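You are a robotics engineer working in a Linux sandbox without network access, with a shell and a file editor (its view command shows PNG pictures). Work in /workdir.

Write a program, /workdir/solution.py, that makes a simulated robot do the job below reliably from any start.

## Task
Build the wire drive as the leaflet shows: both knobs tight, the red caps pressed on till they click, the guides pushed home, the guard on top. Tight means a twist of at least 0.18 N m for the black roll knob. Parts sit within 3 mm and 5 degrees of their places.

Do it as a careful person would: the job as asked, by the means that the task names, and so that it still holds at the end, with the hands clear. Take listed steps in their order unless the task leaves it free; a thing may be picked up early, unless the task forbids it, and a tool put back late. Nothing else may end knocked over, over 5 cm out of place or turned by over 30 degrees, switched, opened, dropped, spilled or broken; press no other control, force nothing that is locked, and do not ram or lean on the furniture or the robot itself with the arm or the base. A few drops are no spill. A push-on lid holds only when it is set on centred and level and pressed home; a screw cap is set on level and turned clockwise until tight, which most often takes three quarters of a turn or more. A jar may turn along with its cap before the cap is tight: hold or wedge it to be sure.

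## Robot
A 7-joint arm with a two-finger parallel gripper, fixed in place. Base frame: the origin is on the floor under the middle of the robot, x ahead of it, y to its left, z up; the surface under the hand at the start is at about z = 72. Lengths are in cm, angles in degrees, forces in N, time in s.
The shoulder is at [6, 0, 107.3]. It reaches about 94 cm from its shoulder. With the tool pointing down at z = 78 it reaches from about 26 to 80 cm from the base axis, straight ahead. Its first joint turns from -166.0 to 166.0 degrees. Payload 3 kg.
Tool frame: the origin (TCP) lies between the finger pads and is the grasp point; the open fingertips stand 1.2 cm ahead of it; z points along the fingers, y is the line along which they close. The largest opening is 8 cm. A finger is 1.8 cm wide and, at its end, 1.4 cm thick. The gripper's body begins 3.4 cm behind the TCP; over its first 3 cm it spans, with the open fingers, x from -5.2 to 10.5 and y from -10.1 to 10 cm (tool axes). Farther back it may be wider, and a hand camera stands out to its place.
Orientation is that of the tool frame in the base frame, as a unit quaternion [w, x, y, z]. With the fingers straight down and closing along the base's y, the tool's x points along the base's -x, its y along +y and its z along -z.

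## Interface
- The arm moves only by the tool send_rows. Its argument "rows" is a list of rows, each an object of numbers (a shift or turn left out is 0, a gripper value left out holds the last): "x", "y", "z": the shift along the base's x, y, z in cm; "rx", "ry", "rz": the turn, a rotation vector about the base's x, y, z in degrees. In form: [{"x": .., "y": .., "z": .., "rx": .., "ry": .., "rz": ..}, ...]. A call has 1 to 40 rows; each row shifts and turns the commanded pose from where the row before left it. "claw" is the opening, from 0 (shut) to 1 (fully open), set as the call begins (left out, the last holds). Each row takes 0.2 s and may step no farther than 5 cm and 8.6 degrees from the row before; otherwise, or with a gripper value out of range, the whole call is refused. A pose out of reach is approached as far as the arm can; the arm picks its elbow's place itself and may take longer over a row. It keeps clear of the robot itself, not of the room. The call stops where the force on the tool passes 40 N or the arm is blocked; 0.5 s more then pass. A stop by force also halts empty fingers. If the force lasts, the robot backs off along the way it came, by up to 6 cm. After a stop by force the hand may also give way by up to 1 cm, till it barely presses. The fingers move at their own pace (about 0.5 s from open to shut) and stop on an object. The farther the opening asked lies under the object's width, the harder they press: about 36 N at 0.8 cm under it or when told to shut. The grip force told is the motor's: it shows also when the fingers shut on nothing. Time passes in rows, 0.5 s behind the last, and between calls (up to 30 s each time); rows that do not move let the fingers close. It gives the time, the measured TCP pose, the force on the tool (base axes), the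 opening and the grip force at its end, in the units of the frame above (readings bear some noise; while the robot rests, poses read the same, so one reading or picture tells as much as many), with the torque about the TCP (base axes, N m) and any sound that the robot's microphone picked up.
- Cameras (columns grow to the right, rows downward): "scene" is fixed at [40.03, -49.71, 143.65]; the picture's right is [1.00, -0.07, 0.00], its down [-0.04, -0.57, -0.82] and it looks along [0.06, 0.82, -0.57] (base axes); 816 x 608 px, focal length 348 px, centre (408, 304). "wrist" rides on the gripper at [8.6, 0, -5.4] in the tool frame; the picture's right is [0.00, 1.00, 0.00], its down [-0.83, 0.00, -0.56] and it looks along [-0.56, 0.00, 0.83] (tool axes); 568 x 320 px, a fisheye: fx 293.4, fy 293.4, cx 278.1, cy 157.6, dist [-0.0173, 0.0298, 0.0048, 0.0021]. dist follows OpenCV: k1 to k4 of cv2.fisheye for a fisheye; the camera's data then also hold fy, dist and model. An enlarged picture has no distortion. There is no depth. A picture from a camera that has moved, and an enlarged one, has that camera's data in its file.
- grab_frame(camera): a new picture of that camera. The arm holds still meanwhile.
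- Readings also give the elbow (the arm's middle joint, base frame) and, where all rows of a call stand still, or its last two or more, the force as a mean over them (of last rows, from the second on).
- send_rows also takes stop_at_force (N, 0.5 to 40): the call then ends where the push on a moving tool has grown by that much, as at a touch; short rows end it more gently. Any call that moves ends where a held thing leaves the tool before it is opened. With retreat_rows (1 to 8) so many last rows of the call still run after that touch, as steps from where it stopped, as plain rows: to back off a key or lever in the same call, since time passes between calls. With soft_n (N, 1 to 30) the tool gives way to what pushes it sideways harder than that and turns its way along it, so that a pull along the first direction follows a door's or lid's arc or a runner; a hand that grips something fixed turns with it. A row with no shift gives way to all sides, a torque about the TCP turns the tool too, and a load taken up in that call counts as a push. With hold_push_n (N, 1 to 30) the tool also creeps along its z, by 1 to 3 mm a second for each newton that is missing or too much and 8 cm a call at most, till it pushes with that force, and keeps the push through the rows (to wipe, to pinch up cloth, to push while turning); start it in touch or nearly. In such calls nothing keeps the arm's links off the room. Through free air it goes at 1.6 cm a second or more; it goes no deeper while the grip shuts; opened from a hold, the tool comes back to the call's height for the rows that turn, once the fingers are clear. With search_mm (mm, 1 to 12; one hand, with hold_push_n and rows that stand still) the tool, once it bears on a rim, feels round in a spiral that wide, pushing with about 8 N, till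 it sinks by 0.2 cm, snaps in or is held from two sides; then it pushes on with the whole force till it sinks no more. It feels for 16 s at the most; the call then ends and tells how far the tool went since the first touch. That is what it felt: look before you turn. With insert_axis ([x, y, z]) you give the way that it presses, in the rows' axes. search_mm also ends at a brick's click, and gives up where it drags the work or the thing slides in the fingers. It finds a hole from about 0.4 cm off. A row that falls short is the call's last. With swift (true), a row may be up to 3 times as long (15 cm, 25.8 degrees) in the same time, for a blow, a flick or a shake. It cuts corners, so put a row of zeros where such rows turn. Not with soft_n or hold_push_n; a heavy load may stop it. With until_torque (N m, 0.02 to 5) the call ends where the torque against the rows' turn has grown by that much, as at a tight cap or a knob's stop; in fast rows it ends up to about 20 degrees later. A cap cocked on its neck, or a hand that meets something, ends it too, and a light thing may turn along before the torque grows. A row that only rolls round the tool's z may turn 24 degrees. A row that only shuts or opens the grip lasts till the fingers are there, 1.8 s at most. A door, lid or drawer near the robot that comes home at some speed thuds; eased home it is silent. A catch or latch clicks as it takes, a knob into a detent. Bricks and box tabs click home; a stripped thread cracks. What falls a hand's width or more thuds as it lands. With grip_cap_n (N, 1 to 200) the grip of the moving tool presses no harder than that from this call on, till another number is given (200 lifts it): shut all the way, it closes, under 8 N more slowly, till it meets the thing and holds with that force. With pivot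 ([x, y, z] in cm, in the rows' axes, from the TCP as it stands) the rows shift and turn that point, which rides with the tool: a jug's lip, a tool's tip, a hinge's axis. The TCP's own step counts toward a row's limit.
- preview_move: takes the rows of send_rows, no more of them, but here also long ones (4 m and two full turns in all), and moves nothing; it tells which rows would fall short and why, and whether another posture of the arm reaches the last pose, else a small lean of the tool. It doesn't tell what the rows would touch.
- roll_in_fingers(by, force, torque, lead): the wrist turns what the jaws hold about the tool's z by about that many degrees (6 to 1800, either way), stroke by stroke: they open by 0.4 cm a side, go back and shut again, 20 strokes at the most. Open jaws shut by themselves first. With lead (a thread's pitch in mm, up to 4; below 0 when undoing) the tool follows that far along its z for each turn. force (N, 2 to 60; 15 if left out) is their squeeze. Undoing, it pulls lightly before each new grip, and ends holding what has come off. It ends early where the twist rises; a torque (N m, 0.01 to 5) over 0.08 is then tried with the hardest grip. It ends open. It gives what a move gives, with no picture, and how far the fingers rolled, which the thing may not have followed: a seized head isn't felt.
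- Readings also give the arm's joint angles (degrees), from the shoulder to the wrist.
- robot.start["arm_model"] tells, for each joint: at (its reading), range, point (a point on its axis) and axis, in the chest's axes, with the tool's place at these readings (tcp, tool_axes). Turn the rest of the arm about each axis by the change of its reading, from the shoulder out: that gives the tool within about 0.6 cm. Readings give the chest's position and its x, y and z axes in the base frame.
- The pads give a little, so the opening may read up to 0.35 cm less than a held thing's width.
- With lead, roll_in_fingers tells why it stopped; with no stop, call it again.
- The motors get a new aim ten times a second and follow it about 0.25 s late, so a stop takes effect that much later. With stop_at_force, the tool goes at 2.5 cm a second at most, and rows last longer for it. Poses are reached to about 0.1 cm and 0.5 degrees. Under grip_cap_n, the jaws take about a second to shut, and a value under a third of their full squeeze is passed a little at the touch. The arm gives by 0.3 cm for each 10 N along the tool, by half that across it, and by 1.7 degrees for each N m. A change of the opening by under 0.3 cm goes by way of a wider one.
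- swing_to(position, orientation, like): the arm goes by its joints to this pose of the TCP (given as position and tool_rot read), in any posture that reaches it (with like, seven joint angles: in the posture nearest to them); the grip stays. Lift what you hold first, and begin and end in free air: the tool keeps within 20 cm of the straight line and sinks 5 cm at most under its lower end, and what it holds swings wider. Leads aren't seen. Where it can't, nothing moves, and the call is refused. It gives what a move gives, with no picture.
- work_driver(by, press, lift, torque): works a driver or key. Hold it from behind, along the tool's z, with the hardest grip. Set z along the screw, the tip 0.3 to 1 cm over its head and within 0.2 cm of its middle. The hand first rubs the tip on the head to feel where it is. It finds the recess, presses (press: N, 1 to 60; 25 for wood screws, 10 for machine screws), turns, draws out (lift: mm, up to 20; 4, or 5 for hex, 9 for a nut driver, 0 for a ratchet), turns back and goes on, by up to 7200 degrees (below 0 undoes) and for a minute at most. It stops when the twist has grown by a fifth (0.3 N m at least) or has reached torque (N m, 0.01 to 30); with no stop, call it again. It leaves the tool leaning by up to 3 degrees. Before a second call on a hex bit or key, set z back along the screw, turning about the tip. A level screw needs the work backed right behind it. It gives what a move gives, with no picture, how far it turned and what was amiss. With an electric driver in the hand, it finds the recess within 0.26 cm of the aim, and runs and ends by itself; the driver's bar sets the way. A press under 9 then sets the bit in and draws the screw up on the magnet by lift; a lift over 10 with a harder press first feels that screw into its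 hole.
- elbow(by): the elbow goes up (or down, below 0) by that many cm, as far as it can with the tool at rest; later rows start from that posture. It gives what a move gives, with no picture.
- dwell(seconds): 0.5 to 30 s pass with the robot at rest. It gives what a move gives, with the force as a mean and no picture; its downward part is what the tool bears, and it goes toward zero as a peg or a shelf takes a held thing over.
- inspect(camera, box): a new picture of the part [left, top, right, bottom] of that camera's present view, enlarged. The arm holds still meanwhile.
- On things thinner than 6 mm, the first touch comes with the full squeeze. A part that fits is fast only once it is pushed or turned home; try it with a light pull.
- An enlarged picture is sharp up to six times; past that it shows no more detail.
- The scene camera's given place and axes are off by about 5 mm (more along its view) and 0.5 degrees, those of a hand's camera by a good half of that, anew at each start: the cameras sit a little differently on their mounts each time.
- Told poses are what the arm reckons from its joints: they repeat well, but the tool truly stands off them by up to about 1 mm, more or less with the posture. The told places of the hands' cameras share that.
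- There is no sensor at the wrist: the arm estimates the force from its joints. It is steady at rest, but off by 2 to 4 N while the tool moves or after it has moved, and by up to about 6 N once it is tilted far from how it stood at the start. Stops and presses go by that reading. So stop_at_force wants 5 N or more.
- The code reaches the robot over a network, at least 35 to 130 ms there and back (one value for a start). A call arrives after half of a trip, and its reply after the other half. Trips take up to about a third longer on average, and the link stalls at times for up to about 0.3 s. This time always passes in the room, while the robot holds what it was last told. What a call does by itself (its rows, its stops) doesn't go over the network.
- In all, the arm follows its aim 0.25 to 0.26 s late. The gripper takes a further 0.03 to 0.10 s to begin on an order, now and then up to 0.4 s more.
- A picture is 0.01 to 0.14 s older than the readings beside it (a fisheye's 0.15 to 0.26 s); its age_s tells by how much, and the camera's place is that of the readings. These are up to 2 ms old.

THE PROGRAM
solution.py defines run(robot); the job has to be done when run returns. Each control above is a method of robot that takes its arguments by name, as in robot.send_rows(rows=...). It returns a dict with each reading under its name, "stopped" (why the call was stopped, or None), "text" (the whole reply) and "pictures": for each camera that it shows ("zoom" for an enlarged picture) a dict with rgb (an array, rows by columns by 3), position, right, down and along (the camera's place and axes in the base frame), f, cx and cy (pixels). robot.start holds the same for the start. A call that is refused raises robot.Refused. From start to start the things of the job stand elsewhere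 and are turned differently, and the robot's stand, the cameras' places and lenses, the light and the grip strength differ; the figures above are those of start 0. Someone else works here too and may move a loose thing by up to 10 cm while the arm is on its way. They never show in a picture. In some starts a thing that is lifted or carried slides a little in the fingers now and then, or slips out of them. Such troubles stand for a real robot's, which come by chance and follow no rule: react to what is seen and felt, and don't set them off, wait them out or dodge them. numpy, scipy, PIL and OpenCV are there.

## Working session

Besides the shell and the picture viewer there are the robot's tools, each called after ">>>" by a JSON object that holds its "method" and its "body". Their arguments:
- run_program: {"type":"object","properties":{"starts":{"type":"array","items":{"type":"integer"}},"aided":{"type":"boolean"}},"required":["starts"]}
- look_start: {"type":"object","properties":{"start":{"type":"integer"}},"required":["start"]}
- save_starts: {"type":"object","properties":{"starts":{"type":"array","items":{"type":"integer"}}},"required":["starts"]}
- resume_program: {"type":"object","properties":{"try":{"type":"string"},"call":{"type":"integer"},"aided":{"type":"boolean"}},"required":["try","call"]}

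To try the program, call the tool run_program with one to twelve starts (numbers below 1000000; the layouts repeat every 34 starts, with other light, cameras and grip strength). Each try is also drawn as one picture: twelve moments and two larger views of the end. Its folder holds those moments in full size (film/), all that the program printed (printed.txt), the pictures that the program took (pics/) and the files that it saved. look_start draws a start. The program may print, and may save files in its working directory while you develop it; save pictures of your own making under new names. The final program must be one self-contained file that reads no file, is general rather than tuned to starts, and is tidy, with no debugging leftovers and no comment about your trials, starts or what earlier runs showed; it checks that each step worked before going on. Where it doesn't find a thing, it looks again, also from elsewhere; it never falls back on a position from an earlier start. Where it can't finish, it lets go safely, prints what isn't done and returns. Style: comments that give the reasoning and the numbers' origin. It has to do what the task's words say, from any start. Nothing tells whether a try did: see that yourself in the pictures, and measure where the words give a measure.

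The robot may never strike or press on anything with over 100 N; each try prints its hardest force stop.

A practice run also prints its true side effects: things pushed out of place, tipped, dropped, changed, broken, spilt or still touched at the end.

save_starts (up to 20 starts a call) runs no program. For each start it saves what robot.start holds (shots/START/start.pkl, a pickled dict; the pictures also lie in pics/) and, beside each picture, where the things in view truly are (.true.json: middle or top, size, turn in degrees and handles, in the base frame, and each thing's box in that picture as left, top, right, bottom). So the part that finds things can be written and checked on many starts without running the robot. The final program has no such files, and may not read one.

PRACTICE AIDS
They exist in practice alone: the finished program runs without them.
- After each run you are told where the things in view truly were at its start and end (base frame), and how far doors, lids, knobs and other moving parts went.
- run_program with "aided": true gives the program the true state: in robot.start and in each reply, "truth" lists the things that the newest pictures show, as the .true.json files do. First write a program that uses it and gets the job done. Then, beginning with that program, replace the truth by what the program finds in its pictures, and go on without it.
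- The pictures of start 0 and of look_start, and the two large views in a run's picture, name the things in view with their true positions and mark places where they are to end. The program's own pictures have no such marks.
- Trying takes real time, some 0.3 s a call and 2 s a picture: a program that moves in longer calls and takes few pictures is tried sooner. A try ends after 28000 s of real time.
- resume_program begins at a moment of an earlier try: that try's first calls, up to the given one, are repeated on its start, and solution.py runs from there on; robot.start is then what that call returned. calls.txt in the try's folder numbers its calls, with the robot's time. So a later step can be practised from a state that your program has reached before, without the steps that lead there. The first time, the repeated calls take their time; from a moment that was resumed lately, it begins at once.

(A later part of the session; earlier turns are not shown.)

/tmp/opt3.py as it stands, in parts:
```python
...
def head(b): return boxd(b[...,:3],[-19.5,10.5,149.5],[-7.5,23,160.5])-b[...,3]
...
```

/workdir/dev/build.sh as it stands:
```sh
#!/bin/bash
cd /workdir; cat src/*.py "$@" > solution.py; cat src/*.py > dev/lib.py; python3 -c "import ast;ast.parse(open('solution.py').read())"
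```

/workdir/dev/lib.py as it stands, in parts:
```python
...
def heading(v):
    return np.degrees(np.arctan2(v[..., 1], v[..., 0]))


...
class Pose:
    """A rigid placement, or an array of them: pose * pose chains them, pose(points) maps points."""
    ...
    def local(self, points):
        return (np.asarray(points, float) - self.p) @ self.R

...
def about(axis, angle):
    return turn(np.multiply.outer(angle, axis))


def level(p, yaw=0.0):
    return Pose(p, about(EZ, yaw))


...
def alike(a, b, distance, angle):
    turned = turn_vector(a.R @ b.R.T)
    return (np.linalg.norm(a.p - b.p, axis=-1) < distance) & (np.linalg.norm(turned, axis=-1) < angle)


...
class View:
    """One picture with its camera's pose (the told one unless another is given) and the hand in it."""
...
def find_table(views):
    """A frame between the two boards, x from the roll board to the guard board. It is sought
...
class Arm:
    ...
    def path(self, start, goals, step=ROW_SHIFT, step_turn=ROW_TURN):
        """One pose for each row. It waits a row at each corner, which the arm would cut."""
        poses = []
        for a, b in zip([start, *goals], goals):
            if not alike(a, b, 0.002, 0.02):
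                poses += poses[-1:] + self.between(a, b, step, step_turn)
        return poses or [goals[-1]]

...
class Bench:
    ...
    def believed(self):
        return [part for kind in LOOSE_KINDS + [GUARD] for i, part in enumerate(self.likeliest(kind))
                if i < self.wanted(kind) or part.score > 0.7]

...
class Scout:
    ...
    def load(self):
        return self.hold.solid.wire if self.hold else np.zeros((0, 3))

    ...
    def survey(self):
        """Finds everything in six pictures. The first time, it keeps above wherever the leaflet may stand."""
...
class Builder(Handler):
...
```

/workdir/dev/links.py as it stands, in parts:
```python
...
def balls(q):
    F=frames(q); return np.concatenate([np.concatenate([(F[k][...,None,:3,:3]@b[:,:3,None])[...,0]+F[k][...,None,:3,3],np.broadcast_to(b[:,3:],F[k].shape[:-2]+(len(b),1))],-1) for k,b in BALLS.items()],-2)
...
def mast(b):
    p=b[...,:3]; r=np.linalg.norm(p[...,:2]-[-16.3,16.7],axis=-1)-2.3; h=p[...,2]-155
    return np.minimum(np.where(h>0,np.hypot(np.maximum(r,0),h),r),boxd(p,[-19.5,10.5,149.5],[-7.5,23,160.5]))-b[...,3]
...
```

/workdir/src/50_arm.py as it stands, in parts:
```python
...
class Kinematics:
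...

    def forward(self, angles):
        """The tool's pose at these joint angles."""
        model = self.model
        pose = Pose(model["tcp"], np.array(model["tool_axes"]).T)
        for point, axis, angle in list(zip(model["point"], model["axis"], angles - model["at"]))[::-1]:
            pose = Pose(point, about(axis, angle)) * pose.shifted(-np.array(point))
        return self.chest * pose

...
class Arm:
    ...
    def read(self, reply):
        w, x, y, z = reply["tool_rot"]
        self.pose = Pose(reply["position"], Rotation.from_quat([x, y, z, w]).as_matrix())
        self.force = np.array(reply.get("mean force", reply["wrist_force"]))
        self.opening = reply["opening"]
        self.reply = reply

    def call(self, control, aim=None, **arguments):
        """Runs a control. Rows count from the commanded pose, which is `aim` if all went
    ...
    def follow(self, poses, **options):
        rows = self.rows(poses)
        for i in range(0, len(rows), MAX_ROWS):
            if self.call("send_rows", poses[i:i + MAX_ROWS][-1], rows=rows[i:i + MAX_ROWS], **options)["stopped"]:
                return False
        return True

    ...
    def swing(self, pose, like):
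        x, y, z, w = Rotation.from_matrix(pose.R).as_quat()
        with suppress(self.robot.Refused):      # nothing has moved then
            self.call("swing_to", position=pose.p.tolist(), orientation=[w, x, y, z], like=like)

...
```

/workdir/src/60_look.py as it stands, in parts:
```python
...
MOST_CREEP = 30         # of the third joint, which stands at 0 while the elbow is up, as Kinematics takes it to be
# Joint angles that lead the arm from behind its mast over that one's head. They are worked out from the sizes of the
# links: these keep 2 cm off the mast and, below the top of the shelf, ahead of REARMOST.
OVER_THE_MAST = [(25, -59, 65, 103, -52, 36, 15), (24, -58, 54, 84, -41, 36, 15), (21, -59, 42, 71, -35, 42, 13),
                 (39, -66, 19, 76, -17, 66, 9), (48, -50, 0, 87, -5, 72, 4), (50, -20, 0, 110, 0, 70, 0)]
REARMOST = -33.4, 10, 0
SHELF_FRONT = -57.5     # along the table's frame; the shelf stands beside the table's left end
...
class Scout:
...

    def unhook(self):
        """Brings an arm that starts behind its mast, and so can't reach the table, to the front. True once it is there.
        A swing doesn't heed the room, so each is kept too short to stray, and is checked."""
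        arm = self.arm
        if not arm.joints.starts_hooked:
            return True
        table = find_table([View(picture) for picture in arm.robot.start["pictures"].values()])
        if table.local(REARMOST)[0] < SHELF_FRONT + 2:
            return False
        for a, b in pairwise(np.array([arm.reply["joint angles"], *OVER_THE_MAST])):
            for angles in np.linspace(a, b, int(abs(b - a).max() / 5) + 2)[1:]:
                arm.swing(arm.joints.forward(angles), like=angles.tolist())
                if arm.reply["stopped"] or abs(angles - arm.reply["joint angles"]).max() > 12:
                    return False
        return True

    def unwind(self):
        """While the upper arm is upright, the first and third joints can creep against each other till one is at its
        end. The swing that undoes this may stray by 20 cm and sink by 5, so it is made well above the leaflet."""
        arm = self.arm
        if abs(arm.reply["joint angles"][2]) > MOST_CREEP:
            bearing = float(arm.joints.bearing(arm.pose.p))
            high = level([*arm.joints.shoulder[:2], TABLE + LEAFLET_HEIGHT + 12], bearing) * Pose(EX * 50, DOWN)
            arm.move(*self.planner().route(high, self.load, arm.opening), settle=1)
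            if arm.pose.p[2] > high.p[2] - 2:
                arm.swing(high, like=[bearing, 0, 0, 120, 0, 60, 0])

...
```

```bash
cd /workdir; cat src/70_build.py; sed -n '/def build/,$p' src/80_assemble.py; sed -n 1,75p src/10_geometry.py
```

```text
# ---------------------------------------------------------------------------
# Handling parts
# ---------------------------------------------------------------------------

class Handler(Scout):
    """Takes parts and puts them down."""

    def fit_hold(self, view, tilts):
        """The held part's best pose near one of the tilts about the jaws' line, and how well it fits."""
        kind, before, ticks = self.hold.kind, self.hold.pose, np.arange(-0.8, 0.81, 0.08)
        shifts, guesses = grid(ticks, [0], ticks), []
        for tilt in tilts:
            pose = Pose(EZ * PAD_MIDDLE, turn(EY * tilt)) * before.shifted(-EZ * PAD_MIDDLE)
            rating = rate_shifts(kind.shape, pose, view, shifts, 0.05) - 0.04 * np.linalg.norm(shifts, axis=1)
            guesses.append((rating.max(), pose.shifted(shifts[rating.argmax()])))
        starts = [before] + [pose for _, pose in sorted(guesses, key=lambda guess: -guess[0])[:2]]
        spread = [0.2, 0.02, 0.2, 0.5, 4, 0.5 if kind in (BLOCK, *GUIDES) else 5]
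        fits = [fit(kind.shape, spun(start, spin), [view], spread, [0.15, 0.1, 0.06, 0.04, 0.03])
                for start in starts for spin in ((0, 15, 30) if kind is KNOB else (0,))]
        # Seen end on, a part shows few edges and fits them well, so a change of tilt has to pay for itself.
        return max(fits, key=lambda found: found[1] - 0.008 * min(25, angle_between(found[0].axis, before.axis)))

    def measure_hold(self, view):
        """Finds how the part really sits between the pads, which leave it free along x and z and about y."""
        hold, view = self.hold, view.within(self.arm.pose)
        for tilts in (range(-16, 17, 8), range(-90, 91, 6)):
            pose, agreement = self.fit_hold(view, tilts)
            if agreement > 0.4:
                pose = matched(hold.pose, pose, hold.kind)
                hold.pose = steadied(hold.pose, pose, view.eye) if hold.kind is BLOCK else pose
                break
        return agreement

    def choose(self, seat):
        """A part for the seat that has just been seen, the grasp for it, and the planner that found that."""
        bench, blocked = self.bench, []
        for _ in range(6):
            parts = [part for part in bench.likeliest(seat.kind) if part not in blocked]
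            if not parts or blocked and len(blocked) == bench.wanted(seat.kind):
                break
            part = self.visit(parts[0])
            if part is None:
                continue
            # The clutter's outline and height are upper bounds. They are eased if they leave no way.
            for ease in (0, 1, 3):
                planner = self.planner(part, ease)
                grasp = planner.pick(part, seat, bench.housing)
                if grasp:
                    return planner, part, grasp
            if part.score < SURE or not self.dislodge(part, seat):
                blocked.append(part)
        self.shunned = []
        self.survey()
        raise Setback("the hand cannot get at it" if blocked else "it was not found")

    def descend(self, grasp, height, **options):
        """Feels its way down to that height above a grasp."""
        if self.approach(grasp.shifted(EZ * height), **options) > 0.3:
            self.shunned.append(grasp)
            raise Setback("the fingers met something")

    def dislodge(self, part, seat):
        """Pushes a part out of a corner where the jaws have no room. False if there is no way to."""
        push, shift = self.planner(part).dislodging(part, seat, self.bench)
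        if push:
            self.travel(self.planner(), push.tool.shifted(EZ * LOOK_HEIGHT), 0.0)
            self.descend(push.tool, 0)
            self.approach(push.tool.shifted(shift + PUSH_PLAY * unit(shift)), force=6)
            part.pose = part.pose.shifted(self.arm.pose.p - push.tool.p - PUSH_PLAY * unit(shift))
            self.go(self.arm.aim.shifted(-PUSH_PLAY * unit(shift)))
            self.go(self.arm.aim.shifted(EZ * LOOK_HEIGHT), step=2)
        return bool(push)

    def take(self, planner, part, grasp):
        arm, hold = self.arm, grasp.hold
        above = grasp.tool.shifted(EZ * 2 * LOOK_HEIGHT)
        self.travel(planner, above, hold.width + PICK_PLAY)
        self.descend(grasp.tool, LOOK_HEIGHT, settle=1)
        seen = self.look_at(part)
        if seen is None:
            raise Setback("it is no longer there")
        pose = matched(part.pose, seen.pose, part.kind) * part.pose.inverse() * grasp.tool
        self.descend(pose, LOOK_HEIGHT - 1.2)
        self.descend(pose, 0)
        hold.pose = hold.pose.shifted(arm.pose.local(pose.p) * [1, 0, 1])       # the jaws centre it along y
        if not part.kind.narrowest - 0.4 < arm.set_opening(0) < hold.width + 0.4:
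            arm.set_opening(hold.width + PICK_PLAY)
            self.shunned += [pose] * (self.setbacks > 0)        # a single miss may be chance
            raise Setback("the fingers missed it")
        hold.width = min(hold.width, arm.opening + 0.2)
        self.hold, self.shunned = hold, []
        self.bench.loose.remove(part)
        self.go(arm.aim.shifted(EZ * 2), step=1.0)
        self.go(above, settle=1)
        self.measure_hold(arm.picture(arm.pose(hold.pose.p), part.kind.reach + 1))

    def release(self):
        self.arm.set_opening(self.hold.width + RELEASE_PLAY)
        self.hold = None

    def let_go(self):
        """Frees the fingers of whatever they hold, however it sits, just above a free spot."""
        arm, kind = self.arm, self.hold.kind
        if arm.opening > 0.2:
            self.hold = Hold(kind, self.hold.pose, arm.opening)
            planner = self.planner()
            spot = min(planner.clearings(self.bench.table)[:4], key=lambda spot: np.linalg.norm(spot - arm.pose.p))
            tools = Pose(np.tile(spot + EZ * 1.4, (24, 1)), tool_axes(np.arange(0, 360, 15)))
            tool = tools[planner.crowding(tools, planner.effort(tools), arm.opening + PICK_PLAY).argmin()]
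            self.travel(planner, tool.shifted(EZ * LOOK_HEIGHT))
            self.approach(tool, force=6)
            arm.set_opening(arm.opening + PICK_PLAY)
        self.hold = None
        # It lies somewhere under the hand.
        self.bench.loose.append(Part(kind, Pose([*arm.pose.p[:2], BOARD_TOP]), 1.0))

    def put_down(self, planner, seat):
        """Sets the held part down where, and the way up, it can best be taken anew."""
        arm, hold, best = self.arm, self.hold, Plan(np.inf)
        for rank, tilt in enumerate(hold.kind.rests):
            for plan in planner.restings(hold, tilt, self.bench.table)[:16]:
                if best.cost > DETOUR * rank + 10:
                    next_time = planner.pick(settled(plan, tilt), seat, self.bench.housing)
                    best = min(best, Plan(plan.cost + next_time.cost, plan.tool, hold))
            if best:
                break
        else:
            raise Setback("there is no place to put it down")
        above = best.tool.shifted(EZ * LOOK_HEIGHT)
        self.travel(planner, above)
        self.go(best.tool.shifted(EZ * 1.5))
        self.approach(best.tool, step=0.3)
        self.release()
        arm.set_opening(hold.width + 2 * PICK_PLAY)
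        self.bench.loose.append(settled(best, tilt))
        self.go(above, step=2)


def steadied(old, new, eye):
    """The block mirrors what is round it, which blurs its size and so its distance. Unless it has plainly moved,
    the picture gives only the line of sight to its lower end, and its old place across the pads the rest."""
    R = old.R if angle_between(old.axis, new.axis) < 3 else new.R
    grip, tip = EZ * BLOCK.grips[0], -EZ * BLOCK.half_height
    seen, expected = new(tip), old(grip) + R @ (tip - grip)
    if abs(seen[0] - expected[0]) > 0.45:
        return new
    return Pose(eye + (seen - eye) * (expected - eye)[0] / (seen - eye)[0] - R @ tip, R)


def settled(plan, tilt):
    """The part as it will lie once it is let go."""
    kind, pose = plan.hold.kind, plan.part
    axis = {0: EZ, 90: unit(pose.axis * [1, 1, 0]), 180: -EZ}[tilt]
    rest = Pose(pose.p, shortest_turn(pose.axis, axis) @ pose.R)
    was, now = (at(kind.shape.solid.wire)[:, 2].min() for at in (pose, rest))
    return Part(kind, rest.shifted(EZ * (was - now - 0.1)))
    def build(self, seat):
        """True once the seat holds its part."""
        for _ in range(ATTEMPTS):
            try:
                self.attempt(seat)
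                self.setbacks = 0
            except self.mishaps as reason:
                print(f"{seat.kind.name}: {reason}; trying again")
                self.setbacks += 1
                if self.hold:
                    self.hold.setbacks += 1
            if seat in self.bench.done:
                return True
        return False

    def retire(self):
        """Ends with nothing in the hand, and the hand clear of everything."""
        try:
            self.recover()
            if self.hold:
                self.let_go()
                self.recover()
            self.go(self.arm.aim.shifted(EZ * np.clip(PLATE_TOP + 20 - self.arm.aim.p[2], 0, 12)))
        except self.mishaps as reason:
            print(f"could not get clear: {reason}")


# ---------------------------------------------------------------------------
# Geometry (cm and degrees throughout)
# ---------------------------------------------------------------------------

EX, EY, EZ = np.eye(3)


def turn(vector):
    """Rotation matrix of a rotation vector given in degrees."""
    return Rotation.from_rotvec(vector, degrees=True).as_matrix()


def turn_vector(matrix):
    return Rotation.from_matrix(matrix).as_rotvec(degrees=True)


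def unit(v):
    return v / (np.linalg.norm(v, axis=-1, keepdims=True) + 1e-12)


def wrap(angle, period=360):
    return (angle + period / 2) % period - period / 2


def dot(a, b):
    return (a * b).sum(-1)


def heading(v):
    return np.degrees(np.arctan2(v[..., 1], v[..., 0]))


def angle_between(a, b):
    return np.degrees(np.arccos(np.clip(dot(unit(a), unit(b)), -1, 1)))


def shortest_turn(a, b):
    """The smallest rotation that takes direction a to direction b."""
    axis = np.cross(a, b)
    if np.linalg.norm(axis) < 1e-6:
        axis = np.cross(a, EX if abs(a[0]) < 0.9 else EY)
    return turn(unit(axis) * angle_between(a, b))


class Pose:
    """A rigid placement, or an array of them: pose * pose chains them, pose(points) maps points."""

    def __init__(self, p=(0, 0, 0), R=np.eye(3)):
        self.p, self.R = np.array(p, float), np.array(R, float)

    def __mul__(self, other):
        return Pose(self.p + (self.R @ other.p[..., None])[..., 0], self.R @ other.R)

    def __getitem__(self, index):
        return Pose(self.p[index], self.R[index])

    def __call__(self, points):
        offset = self.p[:, None] if self.p.ndim > 1 and np.ndim(points) > 1 else self.p
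        return np.asarray(points, float) @ self.R.swapaxes(-1, -2) + offset

    def local(self, points):
        return (np.asarray(points, float) - self.p) @ self.R

    def inverse(self):
        back = self.R.swapaxes(-1, -2)
        return Pose(-(back @ self.p[..., None])[..., 0], back)

    def shifted(self, by):
        return Pose(self.p + by, self.R)

    @property
    def axis(self):
        return self.R[..., 2]
```

```bash
cd /workdir; export OMP_NUM_THREADS=1 OPENBLAS_NUM_THREADS=1; cat > /tmp/t.py <<'EOF'
import sys,glob,pickle; sys.path.insert(0,'/workdir/dev')
from links import *
out=[]
for f in sorted(glob.glob('/workdir/shots/*/start.pkl')):
    s=pickle.load(open(f,'rb')); q=np.array(s['joint angles'])
    ch=Pose(s["chest position"], np.array(s["chest axes"]).T); e,w=ch([s['arm_model']['point'][3],s['arm_model']['point'][5]])
    al,le,_=level(e,heading(w-e)).local([-16.3,16.7,0])
    if abs(q[2])>12 or heading(np.array(s['position'])-[6,0,0])>105: print(f.split('/')[-2],q,np.array(s['position']).round(),'b',round(float(heading(np.array(s['position'])-[6,0,0]))),'mast',mast(balls(q)).min().round(1),'along,left',round(al,1),round(le,1), np.round(e-s['elbow'],2))
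EOF
python3 /tmp/t.py; sed -n '/def route/,/^    def [a-z_]*(self.*$/p' src/55_plan.py | head -60
```

```text
10 [ 19.1 -20.   72.9 122.8  21.2  64.9  81.7] [ -1.  51. 108.] b 98 mast 2.9 along,left 11.3 12.4 [ 0.05 -0.05  0.  ]
1045 [ 55.1 -45.2  53.1 138.4  35.8  75.9  88.3] [-14.  36. 110.] b 119 mast -0.5 along,left 28.9 3.4 [-0.04 -0.03 -0.02]
11 [ 72.7  -4.6  38.8 132.1   3.7  51.5 109.2] [-13.  47. 101.] b 112 mast 2.4 along,left 17.1 13.5 [-0.01  0.05  0.01]
16 [ 61.1 -16.7  29.9 142.2  10.4  52.9  83.7] [  5.  44. 102.] b 92 mast 7.6 along,left 15.5 18.7 [ 0.03  0.01 -0.01]
2000 [ 52.8 -22.   46.8 134.8  18.2  61.8  88.7] [ -4.  45. 107.] b 103 mast 0.9 along,left 18.9 12.7 [0.03 0.01 0.03]
2005 [ 11.7  -9.4 -21.4 132.1  -4.   56.8  -7.2] [ 54.  -9. 105.] b -10 mast 14.9 along,left -27.7 15.4 [0.   0.08 0.03]
2015 [ 13.8 -13.8 -29.4 144.7  -9.1  47.8  -8.6] [ 48. -12.  99.] b -16 mast 13.7 along,left -26.2 16.1 [0.02 0.02 0.  ]
2016 [ 12.5 -53.6  90.8 111.   55.7  77.1  85.8] [-24.  50. 101.] b 121 mast 0.9 along,left 13.7 -5.8 [ 0.   -0.03  0.01]
2021 [ 52.5 -14.3  41.4 140.2  12.1  51.3  85.4] [  2.  46. 101.] b 95 mast 6.9 along,left 14.3 17.3 [-0.02 -0.04  0.07]
2026 [ 37.  -18.4  63.9 135.3  20.3  54.8  87.7] [ -5.  47. 102.] b 103 mast 2.3 along,left 15.2 12.1 [ 0.06 -0.03  0.05]
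2027 [ 16.4 -18.4 -37.  146.2 -14.4  49.6  -9.7] [ 46. -15. 100.] b -21 mast 12.8 along,left -24.8 17.3 [-0.04 -0.01 -0.06]
2030 [ 75.   -4.1  15.4 122.2   1.2  61.8  89.8] [  5.  53. 108.] b 91 mast 6.4 along,left 10.7 21.6 [ 0.02  0.04 -0.03]
2032 [ 83.6 -18.6  25.1 145.6   9.9  51.8 101.4] [ -8.  40. 102.] b 109 mast -0.3 along,left 23.1 13.4 [-0.01  0.01  0.03]
2033 [ 52.6  -9.1  40.9 134.3   7.4  52.7  88.6] [  2.  49. 102.] b 94 mast 7.1 along,left 12.6 18.7 [0.02 0.02 0.01]
2037 [ 59.6 -24.1  37.5 151.5  19.1  49.5  82. ] [ 1. 40. 99.] b 97 mast 2.6 along,left 19.2 15.7 [-0.02 -0.01 -0.01]
2039 [  0.4 -18.5 -17.5 144.4  -6.8  53.5 -12.3] [ 47. -13. 103.] b -18 mast 11.0 along,left -23.8 13.9 [-0.05  0.02 -0.04]
2046 [ 71.1 -16.7  35.3 136.7  11.3  57.4  99.1] [ -8.  44. 105.] b 108 mast 0.2 along,left 20.7 13.1 [ 0.05 -0.01  0.01]
2052 [ 85.1  -9.9  27.  132.3   5.3  56.6 108.8] [-13.  45. 105.] b 113 mast 0.3 along,left 20.1 12.6 [0.03 0.01 0.02]
2054 [ 80.8  -2.2  17.5 132.    0.9  50.1  97.7] [ -1.  50. 100.] b 98 mast 6.4 along,left 12.5 19.4 [ 0.02 -0.02 -0.04]
23 [ 71.7 -27.1  31.3 149.4  16.7  55.4  90.6] [ -3.  39. 103.] b 104 mast -0.1 along,left 24.2 13.9 [-0.04 -0.04  0.05]
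24 [111.3   0.    1.7 125.7   0.   54.3 113. ] [-15.  49. 103.] b 113 mast 3.9 along,left 15.8 14.0 [-0.02  0.01  0.03]
25 [ 75.8 -13.2  33.5 130.2   8.2  61.1 104.6] [-11.  45. 108.] b 111 mast 0.1 along,left 20.4 12.5 [-0.03  0.01  0.05]
28 [ 85.6 -10.   27.4 128.8   5.2  60.2 110. ] [-14.  45. 107.] b 114 mast -0.2 along,left 20.4 12.1 [0.06 0.02 0.  ]
29 [ 79.  -20.2  27.7 138.1  10.7  60.4  99.9] [ -8.  42. 107.] b 108 mast -0.5 along,left 23.3 13.1 [-0.05  0.05  0.01]
31 [ 62.3 -31.3  30.1 142.4  16.5  66.2  81.9] [  2.  40. 109.] b 96 mast 2.0 along,left 22.7 15.7 [-0.02  0.01  0.05]
8 [ 71.9 -17.2  14.8 149.2   5.9  47.5  82.2] [ 8. 41. 99.] b 87 mast 9.5 along,left 15.4 21.6 [-0.06  0.01  0.04]
    def route(self, goal, load, opening):
        """Corners of a low way to the goal: up, across in an arch, and down again. It is free for the
        fingers as they are, as they will be, and shut, as they are if their load slips out."""
        start, joints = self.arm.aim, self.arm.joints
        moving = np.vstack([PALM_SKIN, load] + [finger_skin(width) for width in {self.arm.opening, opening, 0}])

        def eased(pose):
            """The pose moved to a distance from the shoulder at which any lean is in reach."""
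            radius = joints.radius(pose.p)
            return pose.shifted((pose.p - joints.shoulder) * [1, 1, 0] * (np.clip(radius, 48, 62) / radius - 1))

        middle = eased(self.arm.blend(eased(start), eased(goal), 0.5))
        options = []
        for via in ([], [middle], [eased(start)], [eased(goal)], [eased(start), middle, eased(goal)]):
            poses = stacked([start] + self.arm.path(start, [*via, goal], 1.5, 3))
            lifts = np.maximum(0, 1.2 - self.relief.headroom(poses(moving), 1.2)[0])
            rests = arch(lifts)
            corners = sorted(set(rests).union(*(np.flatnonzero(alike(poses, bend, 0.01, 0.1)) for bend in via)))
            poses = poses.shifted(np.outer(np.interp(np.arange(len(lifts)), rests, lifts[rests]), EZ))
            options.append(((~joints.solve(poses)[0]).sum(), len(options), [poses[i] for i in corners] + [goal]))
            if not options[-1][0]:
                break
        return min(options)[2]

    # Taking and putting

    def rate_grasps(self, kind, pose, tools, widths, cost=0.0):
```

```bash
cd /workdir; cat > /tmp/e.py <<'EOF'
from ed import sub
s=open('src/50_arm.py').read()
a=s.index('    def forward(self, angles):'); b=s.index('    @property\n    def starts_hooked')
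s=s[:a]+'''    def carried(self, angles):
        """Where the first joints, at these angles, take the rest of the arm as the model has it."""
        pose, model = self.chest, self.model
        for angle, at, point, axis in zip(angles, model["at"], model["point"], model["axis"]):
            pose = pose * Pose(point, about(axis, angle - at)) * Pose(-np.array(point))
        return pose

    def tool(self, angles):
        return self.carried(angles) * Pose(self.model["tcp"], np.array(self.model["tool_axes"]).T)

    def elbow(self, angles):
        return self.carried(angles[:3])(self.model["point"][3])

'''+s[b:]
open('src/50_arm.py','w').write(s)
s=open('src/60_look.py').read()
a=s.index('    def unhook(self):'); b=s.index('    def unwind(self):')
s=s[:a]+'''    def unhook(self):
        """Brings an arm that starts behind its mast, and so can't reach the table, to the front. True once it is there.
        Nothing keeps the links off the shelf, so it feels its way in short stretches rather than swing."""
        arm, joints = self.arm, self.arm.joints
        if not joints.starts_hooked:
            return True
        table = find_table([View(picture) for picture in arm.robot.start["pictures"].values()])
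        if table.local(REARMOST)[0] < SHELF_FRONT + 2:
            return False
        for a, b in pairwise(np.array([arm.reply["joint angles"], *OVER_THE_MAST])):
            stretches = int(abs(b - a).max() / 5) + 1
            for postures in np.linspace(a, b, 4 * stretches + 1)[1:].reshape(stretches, 4, -1):
                poses = [joints.tool(angles) for angles in postures]
                if not arm.follow(poses, stop_at_force=10) or not alike(arm.pose, poses[-1], 1.5, 5):
                    return False
                # Rows set the tool alone, and let the elbow drift.
                sag = joints.elbow(postures[-1])[2] - arm.reply["elbow"][2]
                if abs(sag) > 0.6 and arm.call("elbow", arm.aim, by=float(sag))["stopped"]:
                    return False
        return True

'''+s[b:]
a=s.index('# Joint angles that lead'); b=s.index('OVER_THE_MAST = [')
s=s[:a]+'''# Joint angles that lead the arm from behind its mast over that one's head. They are worked out from the sizes of the
# links, which keep 2 cm off the mast, 5 cm off its head and, beside the shelf, ahead of REARMOST.
'''+s[b:]
open('src/60_look.py','w').write(s)
EOF
PYTHONPATH=$PYTHONPATH:/workdir/dev python3 /tmp/e.py; sed -n '/    def recover/,/    def build/p' src/80_assemble.py; cat dev/aid.py | head -70; cat src/90_run.py
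```

```text
    def recover(self):
        """Gets the hand up and out after a setback, and lets go of a part that it no longer holds properly."""
        arm = self.arm
        if self.hold and arm.opening > 0.2:
            arm.move(arm.aim.shifted(self.way_out), step=0.5, stop_at_force=15)
        self.way_out = np.zeros(3)
        arm.move(arm.aim.shifted(EZ * np.clip(PLATE_TOP + 11 - arm.aim.p[2], 0, 8)), step=1.5, stop_at_force=20)
        if self.slipped:
            self.let_go()

    def attempt(self, seat):
        """Takes a part if the hand is empty, and fits it, or puts it down to be taken in a better way."""
        if self.setbacks:
            self.recover()
        if self.bench.housing is None:
            self.survey()
        self.unwind()
        if self.bumped:
            self.bumped = False
            self.find_housing()
        if self.placed:
            self.face(self.planner(), (self.bench.housing * seat.pose).p, [17, 21, 26])
        else:
            if self.hold and self.hold.setbacks > 2:
                self.let_go()
            if not self.hold:
                self.take(*self.choose(seat))
            planner = self.planner()
            plan = planner.seating(self.hold, seat, self.bench.housing)
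            if not plan or self.hold.setbacks > 1:
                return self.put_down(planner, seat)
            self.install(planner, seat, plan)
        return self.secure(seat)

    def build(self, seat):


# ---- development only ----
import pickle,time
np.set_printoptions(suppress=True,precision=3,linewidth=170)
LOG=[]
def log(*a): print(f"[{LOG[0].arm.reply.get('t',0):6.1f}]",*a,flush=True)
def ps(P): return f"{P.p.round(3)} {turn_vector(P.R).round(1)}"
PICS=[]; STORED=[]
_pic=Arm.picture
def _picture(self,point,radius):
    v=_pic(self,point,radius); v.n=len(PICS)+len(STORED); PICS.append(v); v.marks=[]; v.opening=self.opening; v.tool=self.pose; v.t=self.reply.get('t',0)
    if len(PICS)>7: flush(PICS.pop(0))
    return v
Arm.picture=_picture
def flush(v):
    im=(255*(v.rgb/255.)**.75).astype(np.uint8).copy()
    for px,col in v.marks:
        for u in px: cv2.circle(im,tuple((u*16).astype(int).tolist()),12,col,-1,cv2.LINE_AA,4)
    cv2.imwrite(f'm{v.n:03d}.jpg',im[...,::-1])
    STORED.append(dict(jpg=cv2.imencode('.jpg',v.rgb,[cv2.IMWRITE_JPEG_QUALITY,97,cv2.IMWRITE_JPEG_SAMPLING_FACTOR,0x111111])[1],f=v.f,c=v.centre,cam=(v.camera.p,v.camera.R),tool=(v.tool.p,v.tool.R),opening=v.opening,t=v.t,note=getattr(v,'note',{})))
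def dump_pics():
    for v in PICS: flush(v)
    pickle.dump(STORED,open('views.pkl','wb'))
def mark(v,shape,pose,screens,col): v.marks.append((v.pixels(pose(shape.visible_edges(v,pose,screens)[:,:3])),col))
def note(v,**k): v.note={**getattr(v,'note',{}),**k}
def wrap_method(cls,name,after):
    old=getattr(cls,name)
    def new(self,*a,**k):
        t=time.process_time(); r=old(self,*a,**k); after(self,r,time.process_time()-t,*a,**k); return r
    setattr(cls,name,new)
def _mh(b,r,dt,view,*a,**k):
    H=b.bench.housing; log(f'  housing #{view.n} {r} a={LASTFIT[0]:.2f}',ps(H)); mark(view,b.bench.drive_shape,H,(b.hold.solid.placed(b.arm.pose) if b.hold else Solid()),(0,255,0)); note(view,housing=(H.p,H.R),done=len(b.bench.done))
wrap_method(Scout,'measure_housing',_mh)
def _mo(b,r,dt,view,*a,**k):
    h=b.hold
    if h is None: return
    log(f'  hold #{view.n} a={r:.2f} open {b.arm.opening}',h.pose.p.round(3),'axis',h.pose.axis.round(3),'spin',round(heading(h.pose.R[:,0]),1)); mark(view,h.kind.shape,b.arm.pose*h.pose,Solid(),(255,0,255)); note(view,hold=(h.kind.name,h.pose.p,h.pose.R))
wrap_method(Handler,'measure_hold',_mo)
def _fp(f,r,dt,*a,**k):
    log(f"  found #{getattr(f.view,'n','?')} {dt:.1f}s",[(p.kind.name.split()[0][:3]+p.kind.name.split()[-1],round(float(p.score),2),p.pose.p.round(2).tolist(),round(angle_between(p.pose.axis,EZ))) for p in r[:8]])
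    for p in r: mark(f.view,p.kind.shape,p.pose,Solid(),(0,255,255))
wrap_method(Finder,'parts',_fp)
def _call(a,r,dt,control,aim=None,**k):
    n=len(k.pop('rows',[])); extra=[l for l in r['text'].split('\n') if any(w in l.lower() for w in('heard','sound','click','crack','thud','stop','rolled','felt','sank','went','short'))]
    if r['stopped'] or extra or VERBOSE: log(f'   {control} n={n}',k,'->',a.pose.p.round(3),'err',None if aim is None else (a.pose.p-aim.p).round(3),'F',a.force.round(1),'M',r['moment'],'op',a.opening,'|',[e[:110] for e in extra] or r['stopped'])
wrap_method(Arm,'call',_call)
VERBOSE=False
import io,os
def save_ck(b,name):
    G=globals(); ids={id(v):k for k,v in G.items() if isinstance(v,(Kind,Shape,type)) and getattr(v,'__module__',__name__)==__name__}
    class P(pickle.Pickler):
        def persistent_id(s,o):
            if isinstance(o,Seat): return ('s',SEATS.index(o))
            if o is b.arm.robot: return ('r',0)
            if id(o) in ids: return ('g',ids[id(o)])
    mis=b.mishaps; b.mishaps=(); keep=b.arm.reply; b.arm.reply={'t':keep['t']}; b.arm.lens.known_slopes={}
    P(open(f'ck_{name}.pkl','wb')).dump(b); b.arm.reply=keep; b.mishaps=mis
def load_ck(robot,f):
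    class U(pickle.Unpickler):
        def persistent_load(s,i): return SEATS[i[1]] if i[0]=='s' else robot if i[0]=='r' else globals()[i[1]]
    b=U(open(f,'rb')).load(); b.arm.read(robot.start); return b
def _is(b,r,dt,seat):
    v=PICS[-1]; mark(v,seat.kind.shape,b.bench.housing*seat.pose*r[0],Solid(),(255,0,255)); log(f'  seated #{v.n} a={r[1]:.2f}',ps(r[0]))
wrap_method(Builder,'inspect_seat',_is)
wrap_method(Builder,'proud',lambda b,r,dt,seat:log('  proud',round(r,2),'F',b.arm.force.round(1)))
def _en(b,r,dt,seat,tool):
    home=b.bench.housing*seat.pose; tip=(b.arm.pose*b.hold.pose)(-EZ*seat.kind.half_height); d=tip-home.p; y=tool.R[:,1]
    log('  entered',seat.kind.name,'|',round(float(d@np.cross(y,home.axis)),3),round(float(d@y),3))
wrap_method(Builder,'enter',_en)


def run(robot):
    builder = Builder(robot)
    if builder.unhook():
        # Each step covers or crowds those before it, so the work ends at the first that fails.
        for seat in SEATS:
            if not builder.build(seat):
                break
        builder.retire()
    else:
        print("The arm is behind its mast and has no safe way round it.")
    left = [seat.kind.name for seat in SEATS if seat not in builder.bench.done]
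    print("Not fitted: " + ", ".join(left) if left else "The wire drive is built.")
```

```bash
cd /workdir; cat > /tmp/probe.py <<'EOF'


def run(robot):
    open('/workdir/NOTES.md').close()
    b = Builder(robot); arm = b.arm; old = arm.call; top = [0]
    def call(control, aim=None, **k):
        r = old(control, aim, **k); top[0] = max(top[0], np.linalg.norm(arm.force))
        if r['stopped'] or 'short' in r['text'] or 'would meet' in r['text']: print(round(r['t']), control, r['stopped'], r['text'].split('elbow:')[1][:150].replace('\n', ' '), r['joint angles'])
        return r
    arm.call = call
    print('unhook', b.unhook(), round(arm.reply['t']), arm.reply['joint angles'], round(top[0], 1))
    if arm.joints.starts_hooked and arm.reply['joint angles'][1] < -30: return
    try:
        b.survey(); print('surveyed', round(arm.reply['t']), arm.reply['joint angles'], len(b.bench.believed()))
        b.unwind(); print('unwound', arm.reply['joint angles'], round(top[0], 1))
    except Setback as e:
        print('setback', e, arm.reply['joint angles'])
EOF
dev/build.sh /tmp/probe.py
```

```text
(no output)
```

>>> {"method": "run_program", "body": {"starts": [2016,1045,10,2026,2046,29]}}

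```text
start 2016: the program ran to its end; ended at 133 s after 71 calls; force stops 0; side effects: none; picture: runs/048_start2016/film.png
truly, at the start (base frame, cm): wire drive housing middle [14.3, 59.2, 78.1], turned -11.0 degrees; brass thrust washer middle [-12.7, 50.5, 74.2], turned 0.0 degrees; blue drive roll middle [-8.2, 64.1, 73.8], turned -38.0 degrees; black pressure roll middle [25.3, 76.9, 72.6], turned 9.0 degrees; brass thrust washer middle [-4.3, 50.5, 74.2], turned 0.0 degrees; blue drive roll middle [-17.4, 76.5, 72.6], turned 72.0 degrees; black pressure roll middle [36.9, 47.0, 73.5], turned 178.0 degrees; white inlet guide middle [-12.3, 70.6, 73.9], turned 90.0 degrees; brass outlet guide middle [37.0, 57.1, 73.9], turned -92.0 degrees; brass guide block middle [0.6, 46.0, 73.9], turned -171.0 degrees; amber guard middle [37.6, 68.0, 75.2], turned -2.0 degrees; black roll knob middle [4.3, 49.8, 73.3], turned 87.0 degrees; red axle cap middle [26.5, 45.7, 72.7], turned -75.0 degrees; black roll knob middle [12.0, 76.2, 73.4], turned 121.0 degrees; red axle cap middle [42.9, 43.6, 72.7], turned 70.0 degrees; folded blue t-shirt middle [-36.8, 62.6, 74.9], turned 1.0 degrees
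truly, at the end (base frame, cm): wire drive housing middle [14.3, 59.2, 78.1], turned -11.0 degrees; brass thrust washer middle [-12.7, 50.5, 74.2], turned 0.0 degrees; blue drive roll middle [-8.2, 64.1, 73.8], turned -38.0 degrees; black pressure roll middle [25.3, 76.9, 72.6], turned 9.0 degrees; brass thrust washer middle [-4.3, 50.5, 74.2], turned 0.0 degrees; blue drive roll middle [-17.4, 76.5, 72.6], turned 72.0 degrees; black pressure roll middle [36.9, 47.0, 73.5], turned 178.0 degrees; white inlet guide middle [-12.3, 70.6, 73.9], turned 90.0 degrees; brass outlet guide middle [37.0, 57.1, 73.9], turned -92.0 degrees; brass guide block middle [0.6, 46.0, 73.9], turned -171.0 degrees; amber guard middle [37.6, 68.0, 75.2], turned -2.0 degrees; black roll knob middle [4.3, 49.8, 73.3], turned 87.0 degrees; red axle cap middle [26.5, 45.7, 72.7], turned -75.0 degrees; black roll knob middle [12.0, 76.2, 73.4], turned 121.0 degrees; red axle cap middle [42.9, 43.6, 72.7], turned 70.0 degrees; guard board middle [37.3, 61.1, 73.1], turned -2.0 degrees
unhook True 120 [55.8, -20.1, -4.7, 109.9, -2.0, 70.1, 1.2] 6.2
surveyed 133 [58.2, 33.2, 8.2, 77.6, -8.7, 78.8, -22.0] 14
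unwound [58.2, 33.2, 8.2, 77.6, -8.7, 78.8, -22.0] 6.2

start 1045: the program ran to its end; ended at 124 s after 61 calls; force stops 0; side effects: none; picture: runs/048_start1045/film.png
truly, at the start (base frame, cm): wire drive housing middle [19.0, 58.5, 78.1], turned 0.0 degrees; brass thrust washer middle [-7.7, 45.5, 74.2], turned 0.0 degrees; blue drive roll middle [-10.6, 39.2, 72.6], turned 49.0 degrees; black pressure roll middle [34.1, 72.2, 72.6], turned -7.0 degrees; brass thrust washer middle [0.7, 45.5, 74.2], turned 0.0 degrees; blue drive roll middle [5.8, 56.7, 73.5], turned -1.0 degrees; black pressure roll middle [32.3, 53.5, 73.5], turned 97.0 degrees; white inlet guide middle [-7.3, 65.6, 73.9], turned 90.0 degrees; brass outlet guide middle [41.4, 51.6, 73.9], turned -90.0 degrees; brass guide block middle [13.4, 42.8, 73.9], turned -9.0 degrees; amber guard middle [41.5, 62.5, 75.2], turned 0.0 degrees; black roll knob middle [6.1, 41.3, 73.4], turned 97.0 degrees; red axle cap middle [17.4, 37.5, 72.7], turned 61.0 degrees; black roll knob middle [7.5, 65.5, 73.4], turned 23.0 degrees; red axle cap middle [32.6, 39.1, 72.7], turned -123.0 degrees; roll board middle [-3.5, 55.5, 73.3], turned 0.0 degrees
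truly, at the end (base frame, cm): wire drive housing middle [19.0, 58.5, 78.1], turned 0.0 degrees; brass thrust washer middle [-7.7, 45.5, 74.2], turned 0.0 degrees; blue drive roll middle [-10.6, 39.2, 72.6], turned 49.0 degrees; black pressure roll middle [34.1, 72.2, 72.6], turned -7.0 degrees; brass thrust washer middle [0.7, 45.5, 74.2], turned 0.0 degrees; blue drive roll middle [5.8, 56.7, 73.5], turned -1.0 degrees; black pressure roll middle [32.3, 53.5, 73.5], turned 97.0 degrees; white inlet guide middle [-7.3, 65.6, 73.9], turned 90.0 degrees; brass outlet guide middle [41.4, 51.6, 73.9], turned -90.0 degrees; brass guide block middle [13.4, 42.8, 73.9], turned -9.0 degrees; amber guard middle [41.5, 62.5, 75.2], turned 0.0 degrees; black roll knob middle [6.1, 41.3, 73.4], turned 97.0 degrees; red axle cap middle [17.4, 37.5, 72.7], turned 61.0 degrees; black roll knob middle [7.5, 65.5, 73.4], turned 23.0 degrees; red axle cap middle [32.6, 39.1, 72.7], turned -123.0 degrees; guard board middle [41.5, 55.5, 73.1], turned 0.0 degrees
unhook True 111 [59.6, -20.1, -7.7, 109.8, -3.5, 70.3, 2.7] 4.7
surveyed 124 [62.5, 49.5, 1.0, 47.8, -9.5, 100.6, -27.0] 14
unwound [62.5, 49.5, 1.0, 47.8, -9.5, 100.6, -27.0] 4.7

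start 10: the program ran to its end; ended at 49 s after 17 calls; force stops 0; side effects: none; picture: runs/048_start10/film.png
truly, at the start (base frame, cm): wire drive housing middle [14.3, 59.2, 78.1], turned -11.0 degrees; brass thrust washer middle [-12.7, 50.5, 74.2], turned 0.0 degrees; blue drive roll middle [-8.2, 64.1, 73.8], turned -38.0 degrees; black pressure roll middle [25.3, 76.9, 72.6], turned 8.0 degrees; brass thrust washer middle [-4.3, 50.5, 74.2], turned 0.0 degrees; blue drive roll middle [-17.4, 76.5, 72.6], turned 72.0 degrees; black pressure roll middle [36.9, 47.0, 73.5], turned 178.0 degrees; white inlet guide middle [-12.3, 70.6, 73.9], turned 90.0 degrees; brass outlet guide middle [37.0, 57.1, 73.9], turned -92.0 degrees; brass guide block middle [0.6, 46.0, 73.9], turned -171.0 degrees; amber guard middle [37.6, 68.0, 75.2], turned -2.0 degrees; black roll knob middle [4.3, 49.8, 73.3], turned 87.0 degrees; red axle cap middle [26.5, 45.7, 72.7], turned -75.0 degrees; black roll knob middle [12.0, 76.2, 73.4], turned 121.0 degrees; red axle cap middle [42.9, 43.6, 72.7], turned 70.0 degrees; roll board middle [-8.5, 60.5, 73.3], turned 0.0 degrees
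truly, at the end (base frame, cm): wire drive housing middle [14.3, 59.2, 78.1], turned -11.0 degrees; brass thrust washer middle [-12.7, 50.5, 74.2], turned 0.0 degrees; blue drive roll middle [-8.2, 64.1, 73.8], turned -38.0 degrees; black pressure roll middle [25.3, 76.9, 72.6], turned 8.0 degrees; brass thrust washer middle [-4.3, 50.5, 74.2], turned 0.0 degrees; blue drive roll middle [-17.4, 76.5, 72.6], turned 72.0 degrees; black pressure roll middle [36.9, 47.0, 73.5], turned 178.0 degrees; white inlet guide middle [-12.3, 70.6, 73.9], turned 90.0 degrees; brass outlet guide middle [37.0, 57.1, 73.9], turned -92.0 degrees; brass guide block middle [0.6, 46.0, 73.9], turned -171.0 degrees; amber guard middle [37.6, 68.0, 75.2], turned -2.0 degrees; black roll knob middle [4.3, 49.8, 73.3], turned 87.0 degrees; red axle cap middle [26.5, 45.7, 72.7], turned -75.0 degrees; black roll knob middle [12.0, 76.2, 73.4], turned 121.0 degrees; red axle cap middle [42.9, 43.6, 72.7], turned 70.0 degrees; guard board middle [37.3, 61.0, 73.1], turned -2.0 degrees
unhook True 0 [19.1, -20.0, 72.9, 122.8, 21.2, 64.9, 81.7] 0
surveyed 14 [33.0, 45.7, 49.2, 71.7, -35.4, 87.1, -9.1] 14
unwound [62.6, -9.6, 0.9, 124.5, -0.1, 65.1, 0.0] 2.3

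start 2026: the program ran to its end; ended at 51 s after 17 calls; force stops 0; side effects: none; picture: runs/048_start2026/film.png
truly, at the start (base frame, cm): wire drive housing middle [29.4, 62.3, 78.1], turned 14.0 degrees; brass thrust washer middle [2.3, 45.5, 74.2], turned 0.0 degrees; blue drive roll middle [26.0, 44.6, 72.6], turned -36.0 degrees; black pressure roll middle [47.7, 43.5, 73.8], turned 94.0 degrees; brass thrust washer middle [10.7, 45.5, 74.2], turned 0.0 degrees; blue drive roll middle [16.9, 43.1, 73.2], turned -70.0 degrees; black pressure roll middle [57.7, 47.8, 74.0], turned 56.0 degrees; white inlet guide middle [2.7, 65.6, 73.9], turned 90.0 degrees; brass outlet guide middle [50.1, 52.5, 73.9], turned -89.0 degrees; brass guide block middle [1.3, 59.7, 75.1], turned 146.0 degrees; amber guard middle [50.0, 63.4, 75.2], turned 1.0 degrees; black roll knob middle [3.2, 71.7, 73.4], turned 173.0 degrees; red axle cap middle [48.0, 72.7, 72.7], turned -97.0 degrees; black roll knob middle [13.9, 61.6, 74.6], turned -34.0 degrees; red axle cap middle [40.8, 43.0, 72.7], turned -49.0 degrees; roll board middle [6.5, 55.5, 73.3], turned 0.0 degrees
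truly, at the end (base frame, cm): wire drive housing middle [29.4, 62.3, 78.1], turned 14.0 degrees; brass thrust washer middle [2.3, 45.5, 74.2], turned 0.0 degrees; blue drive roll middle [26.0, 44.6, 72.6], turned -36.0 degrees; black pressure roll middle [47.7, 43.5, 73.8], turned 94.0 degrees; brass thrust washer middle [10.7, 45.5, 74.2], turned 0.0 degrees; blue drive roll middle [16.9, 43.1, 73.2], turned -70.0 degrees; black pressure roll middle [57.7, 47.8, 74.0], turned 56.0 degrees; white inlet guide middle [2.7, 65.6, 73.9], turned 90.0 degrees; brass outlet guide middle [50.1, 52.5, 73.9], turned -89.0 degrees; brass guide block middle [1.3, 59.7, 75.1], turned 146.0 degrees; amber guard middle [50.0, 63.4, 75.2], turned 1.0 degrees; black roll knob middle [3.2, 71.7, 73.4], turned 173.0 degrees; red axle cap middle [48.0, 72.7, 72.7], turned -97.0 degrees; black roll knob middle [13.9, 61.6, 74.6], turned -34.0 degrees; red axle cap middle [40.8, 43.0, 72.7], turned -49.0 degrees; guard board middle [50.1, 56.4, 73.1], turned 1.0 degrees
unhook True 0 [37.0, -18.4, 63.9, 135.3, 20.3, 54.8, 87.7] 0
surveyed 15 [41.6, 57.2, 34.4, 47.0, -47.4, 74.6, -109.8] 14
unwound [51.7, -9.6, 1.8, 124.4, 0.2, 65.1, -0.1] 4.1

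start 2046: the program ran to its end; ended at 13 s after 15 calls; force stops 0; side effects: none; picture: runs/048_start2046/film.png
truly, at the start (base frame, cm): wire drive housing middle [22.9, 59.7, 78.1], turned 179.0 degrees; brass thrust washer middle [-3.9, 48.2, 74.2], turned -3.0 degrees; blue drive roll middle [28.4, 44.0, 72.6], turned 89.0 degrees; black pressure roll middle [45.7, 50.5, 73.8], turned -104.0 degrees; brass thrust washer middle [4.4, 47.8, 74.2], turned -3.0 degrees; blue drive roll middle [9.0, 41.8, 72.6], turned -67.0 degrees; black pressure roll middle [36.3, 43.6, 72.6], turned 150.0 degrees; white inlet guide middle [-2.5, 68.2, 73.9], turned 87.0 degrees; brass outlet guide middle [47.1, 58.0, 73.9], turned -91.0 degrees; brass guide block middle [26.0, 77.5, 73.9], turned -168.0 degrees; amber guard middle [47.4, 69.0, 75.2], turned -1.0 degrees; black roll knob middle [17.0, 45.8, 73.4], turned 101.0 degrees; red axle cap middle [35.8, 55.4, 72.7], turned -74.0 degrees; black roll knob middle [-5.9, 62.6, 74.6], turned -38.0 degrees; red axle cap middle [36.3, 59.8, 72.7], turned 132.0 degrees; roll board middle [0.8, 58.0, 73.3], turned -3.0 degrees
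truly, at the end (base frame, cm): wire drive housing middle [22.9, 59.7, 78.1], turned 179.0 degrees; brass thrust washer middle [-3.9, 48.2, 74.2], turned -3.0 degrees; blue drive roll middle [28.4, 44.0, 72.6], turned 89.0 degrees; black pressure roll middle [45.7, 50.5, 73.8], turned -104.0 degrees; brass thrust washer middle [4.4, 47.8, 74.2], turned -3.0 degrees; blue drive roll middle [9.0, 41.8, 72.6], turned -67.0 degrees; black pressure roll middle [36.3, 43.6, 72.6], turned 150.0 degrees; white inlet guide middle [-2.5, 68.2, 73.9], turned 87.0 degrees; brass outlet guide middle [47.1, 58.0, 73.9], turned -91.0 degrees; brass guide block middle [26.0, 77.5, 73.9], turned -168.0 degrees; amber guard middle [47.4, 69.0, 75.2], turned -1.0 degrees; black roll knob middle [17.0, 45.8, 73.4], turned 101.0 degrees; red axle cap middle [35.8, 55.4, 72.7], turned -74.0 degrees; black roll knob middle [-5.9, 62.6, 74.6], turned -38.0 degrees; red axle cap middle [36.3, 59.8, 72.7], turned 132.0 degrees; guard board middle [47.3, 62.0, 73.1], turned -1.0 degrees
unhook True 0 [71.1, -16.7, 35.3, 136.7, 11.3, 57.4, 99.1] 0
surveyed 13 [51.9, 43.0, 9.8, 61.2, -11.6, 85.3, -28.3] 14
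unwound [51.9, 43.0, 9.8, 61.2, -11.6, 85.3, -28.3] 2.4

start 29: the program ran to its end; ended at 14 s after 15 calls; force stops 0; side effects: none; picture: runs/048_start29/film.png
truly, at the start (base frame, cm): wire drive housing middle [19.0, 58.5, 78.1], turned 0.0 degrees; brass thrust washer middle [-7.1, 42.5, 74.2], turned 2.0 degrees; blue drive roll middle [-8.1, 51.8, 74.0], turned -172.0 degrees; black pressure roll middle [14.5, 43.1, 72.6], turned -45.0 degrees; brass thrust washer middle [1.3, 42.8, 74.2], turned 2.0 degrees; blue drive roll middle [6.8, 53.7, 73.2], turned 81.0 degrees; black pressure roll middle [42.5, 42.9, 73.8], turned -6.0 degrees; white inlet guide middle [-7.5, 62.6, 73.9], turned 92.0 degrees; brass outlet guide middle [41.3, 51.6, 73.9], turned -90.0 degrees; brass guide block middle [22.7, 46.3, 73.9], turned 44.0 degrees; amber guard middle [41.5, 62.5, 75.2], turned 0.0 degrees; black roll knob middle [-9.7, 74.2, 73.4], turned -36.0 degrees; red axle cap middle [16.0, 72.2, 72.7], turned 177.0 degrees; black roll knob middle [-5.0, 58.6, 74.6], turned 130.0 degrees; red axle cap middle [30.2, 55.6, 72.7], turned 114.0 degrees; roll board middle [-3.3, 52.7, 73.3], turned 2.0 degrees
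truly, at the end (base frame, cm): wire drive housing middle [19.0, 58.5, 78.1], turned 0.0 degrees; brass thrust washer middle [-7.1, 42.5, 74.2], turned 2.0 degrees; blue drive roll middle [-8.1, 51.8, 74.0], turned -172.0 degrees; black pressure roll middle [14.5, 43.1, 72.6], turned -45.0 degrees; brass thrust washer middle [1.3, 42.8, 74.2], turned 2.0 degrees; blue drive roll middle [6.8, 53.7, 73.2], turned 81.0 degrees; black pressure roll middle [42.5, 42.9, 73.8], turned -6.0 degrees; white inlet guide middle [-7.5, 62.6, 73.9], turned 92.0 degrees; brass outlet guide middle [41.3, 51.6, 73.9], turned -90.0 degrees; brass guide block middle [22.7, 46.3, 73.9], turned 44.0 degrees; amber guard middle [41.5, 62.5, 75.2], turned 0.0 degrees; black roll knob middle [-9.7, 74.2, 73.4], turned -36.0 degrees; red axle cap middle [16.0, 72.2, 72.7], turned 177.0 degrees; black roll knob middle [-5.0, 58.6, 74.6], turned 130.0 degrees; red axle cap middle [30.2, 55.6, 72.7], turned 114.0 degrees; guard board middle [41.5, 55.5, 73.1], turned 0.0 degrees
unhook True 0 [79.0, -20.2, 27.7, 138.1, 10.7, 60.4, 99.9] 0
surveyed 14 [63.8, 51.7, -1.7, 43.7, -9.0, 102.0, -31.1] 14
unwound [63.8, 51.7, -1.7, 43.7, -9.0, 102.0, -31.1] 2.8
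```

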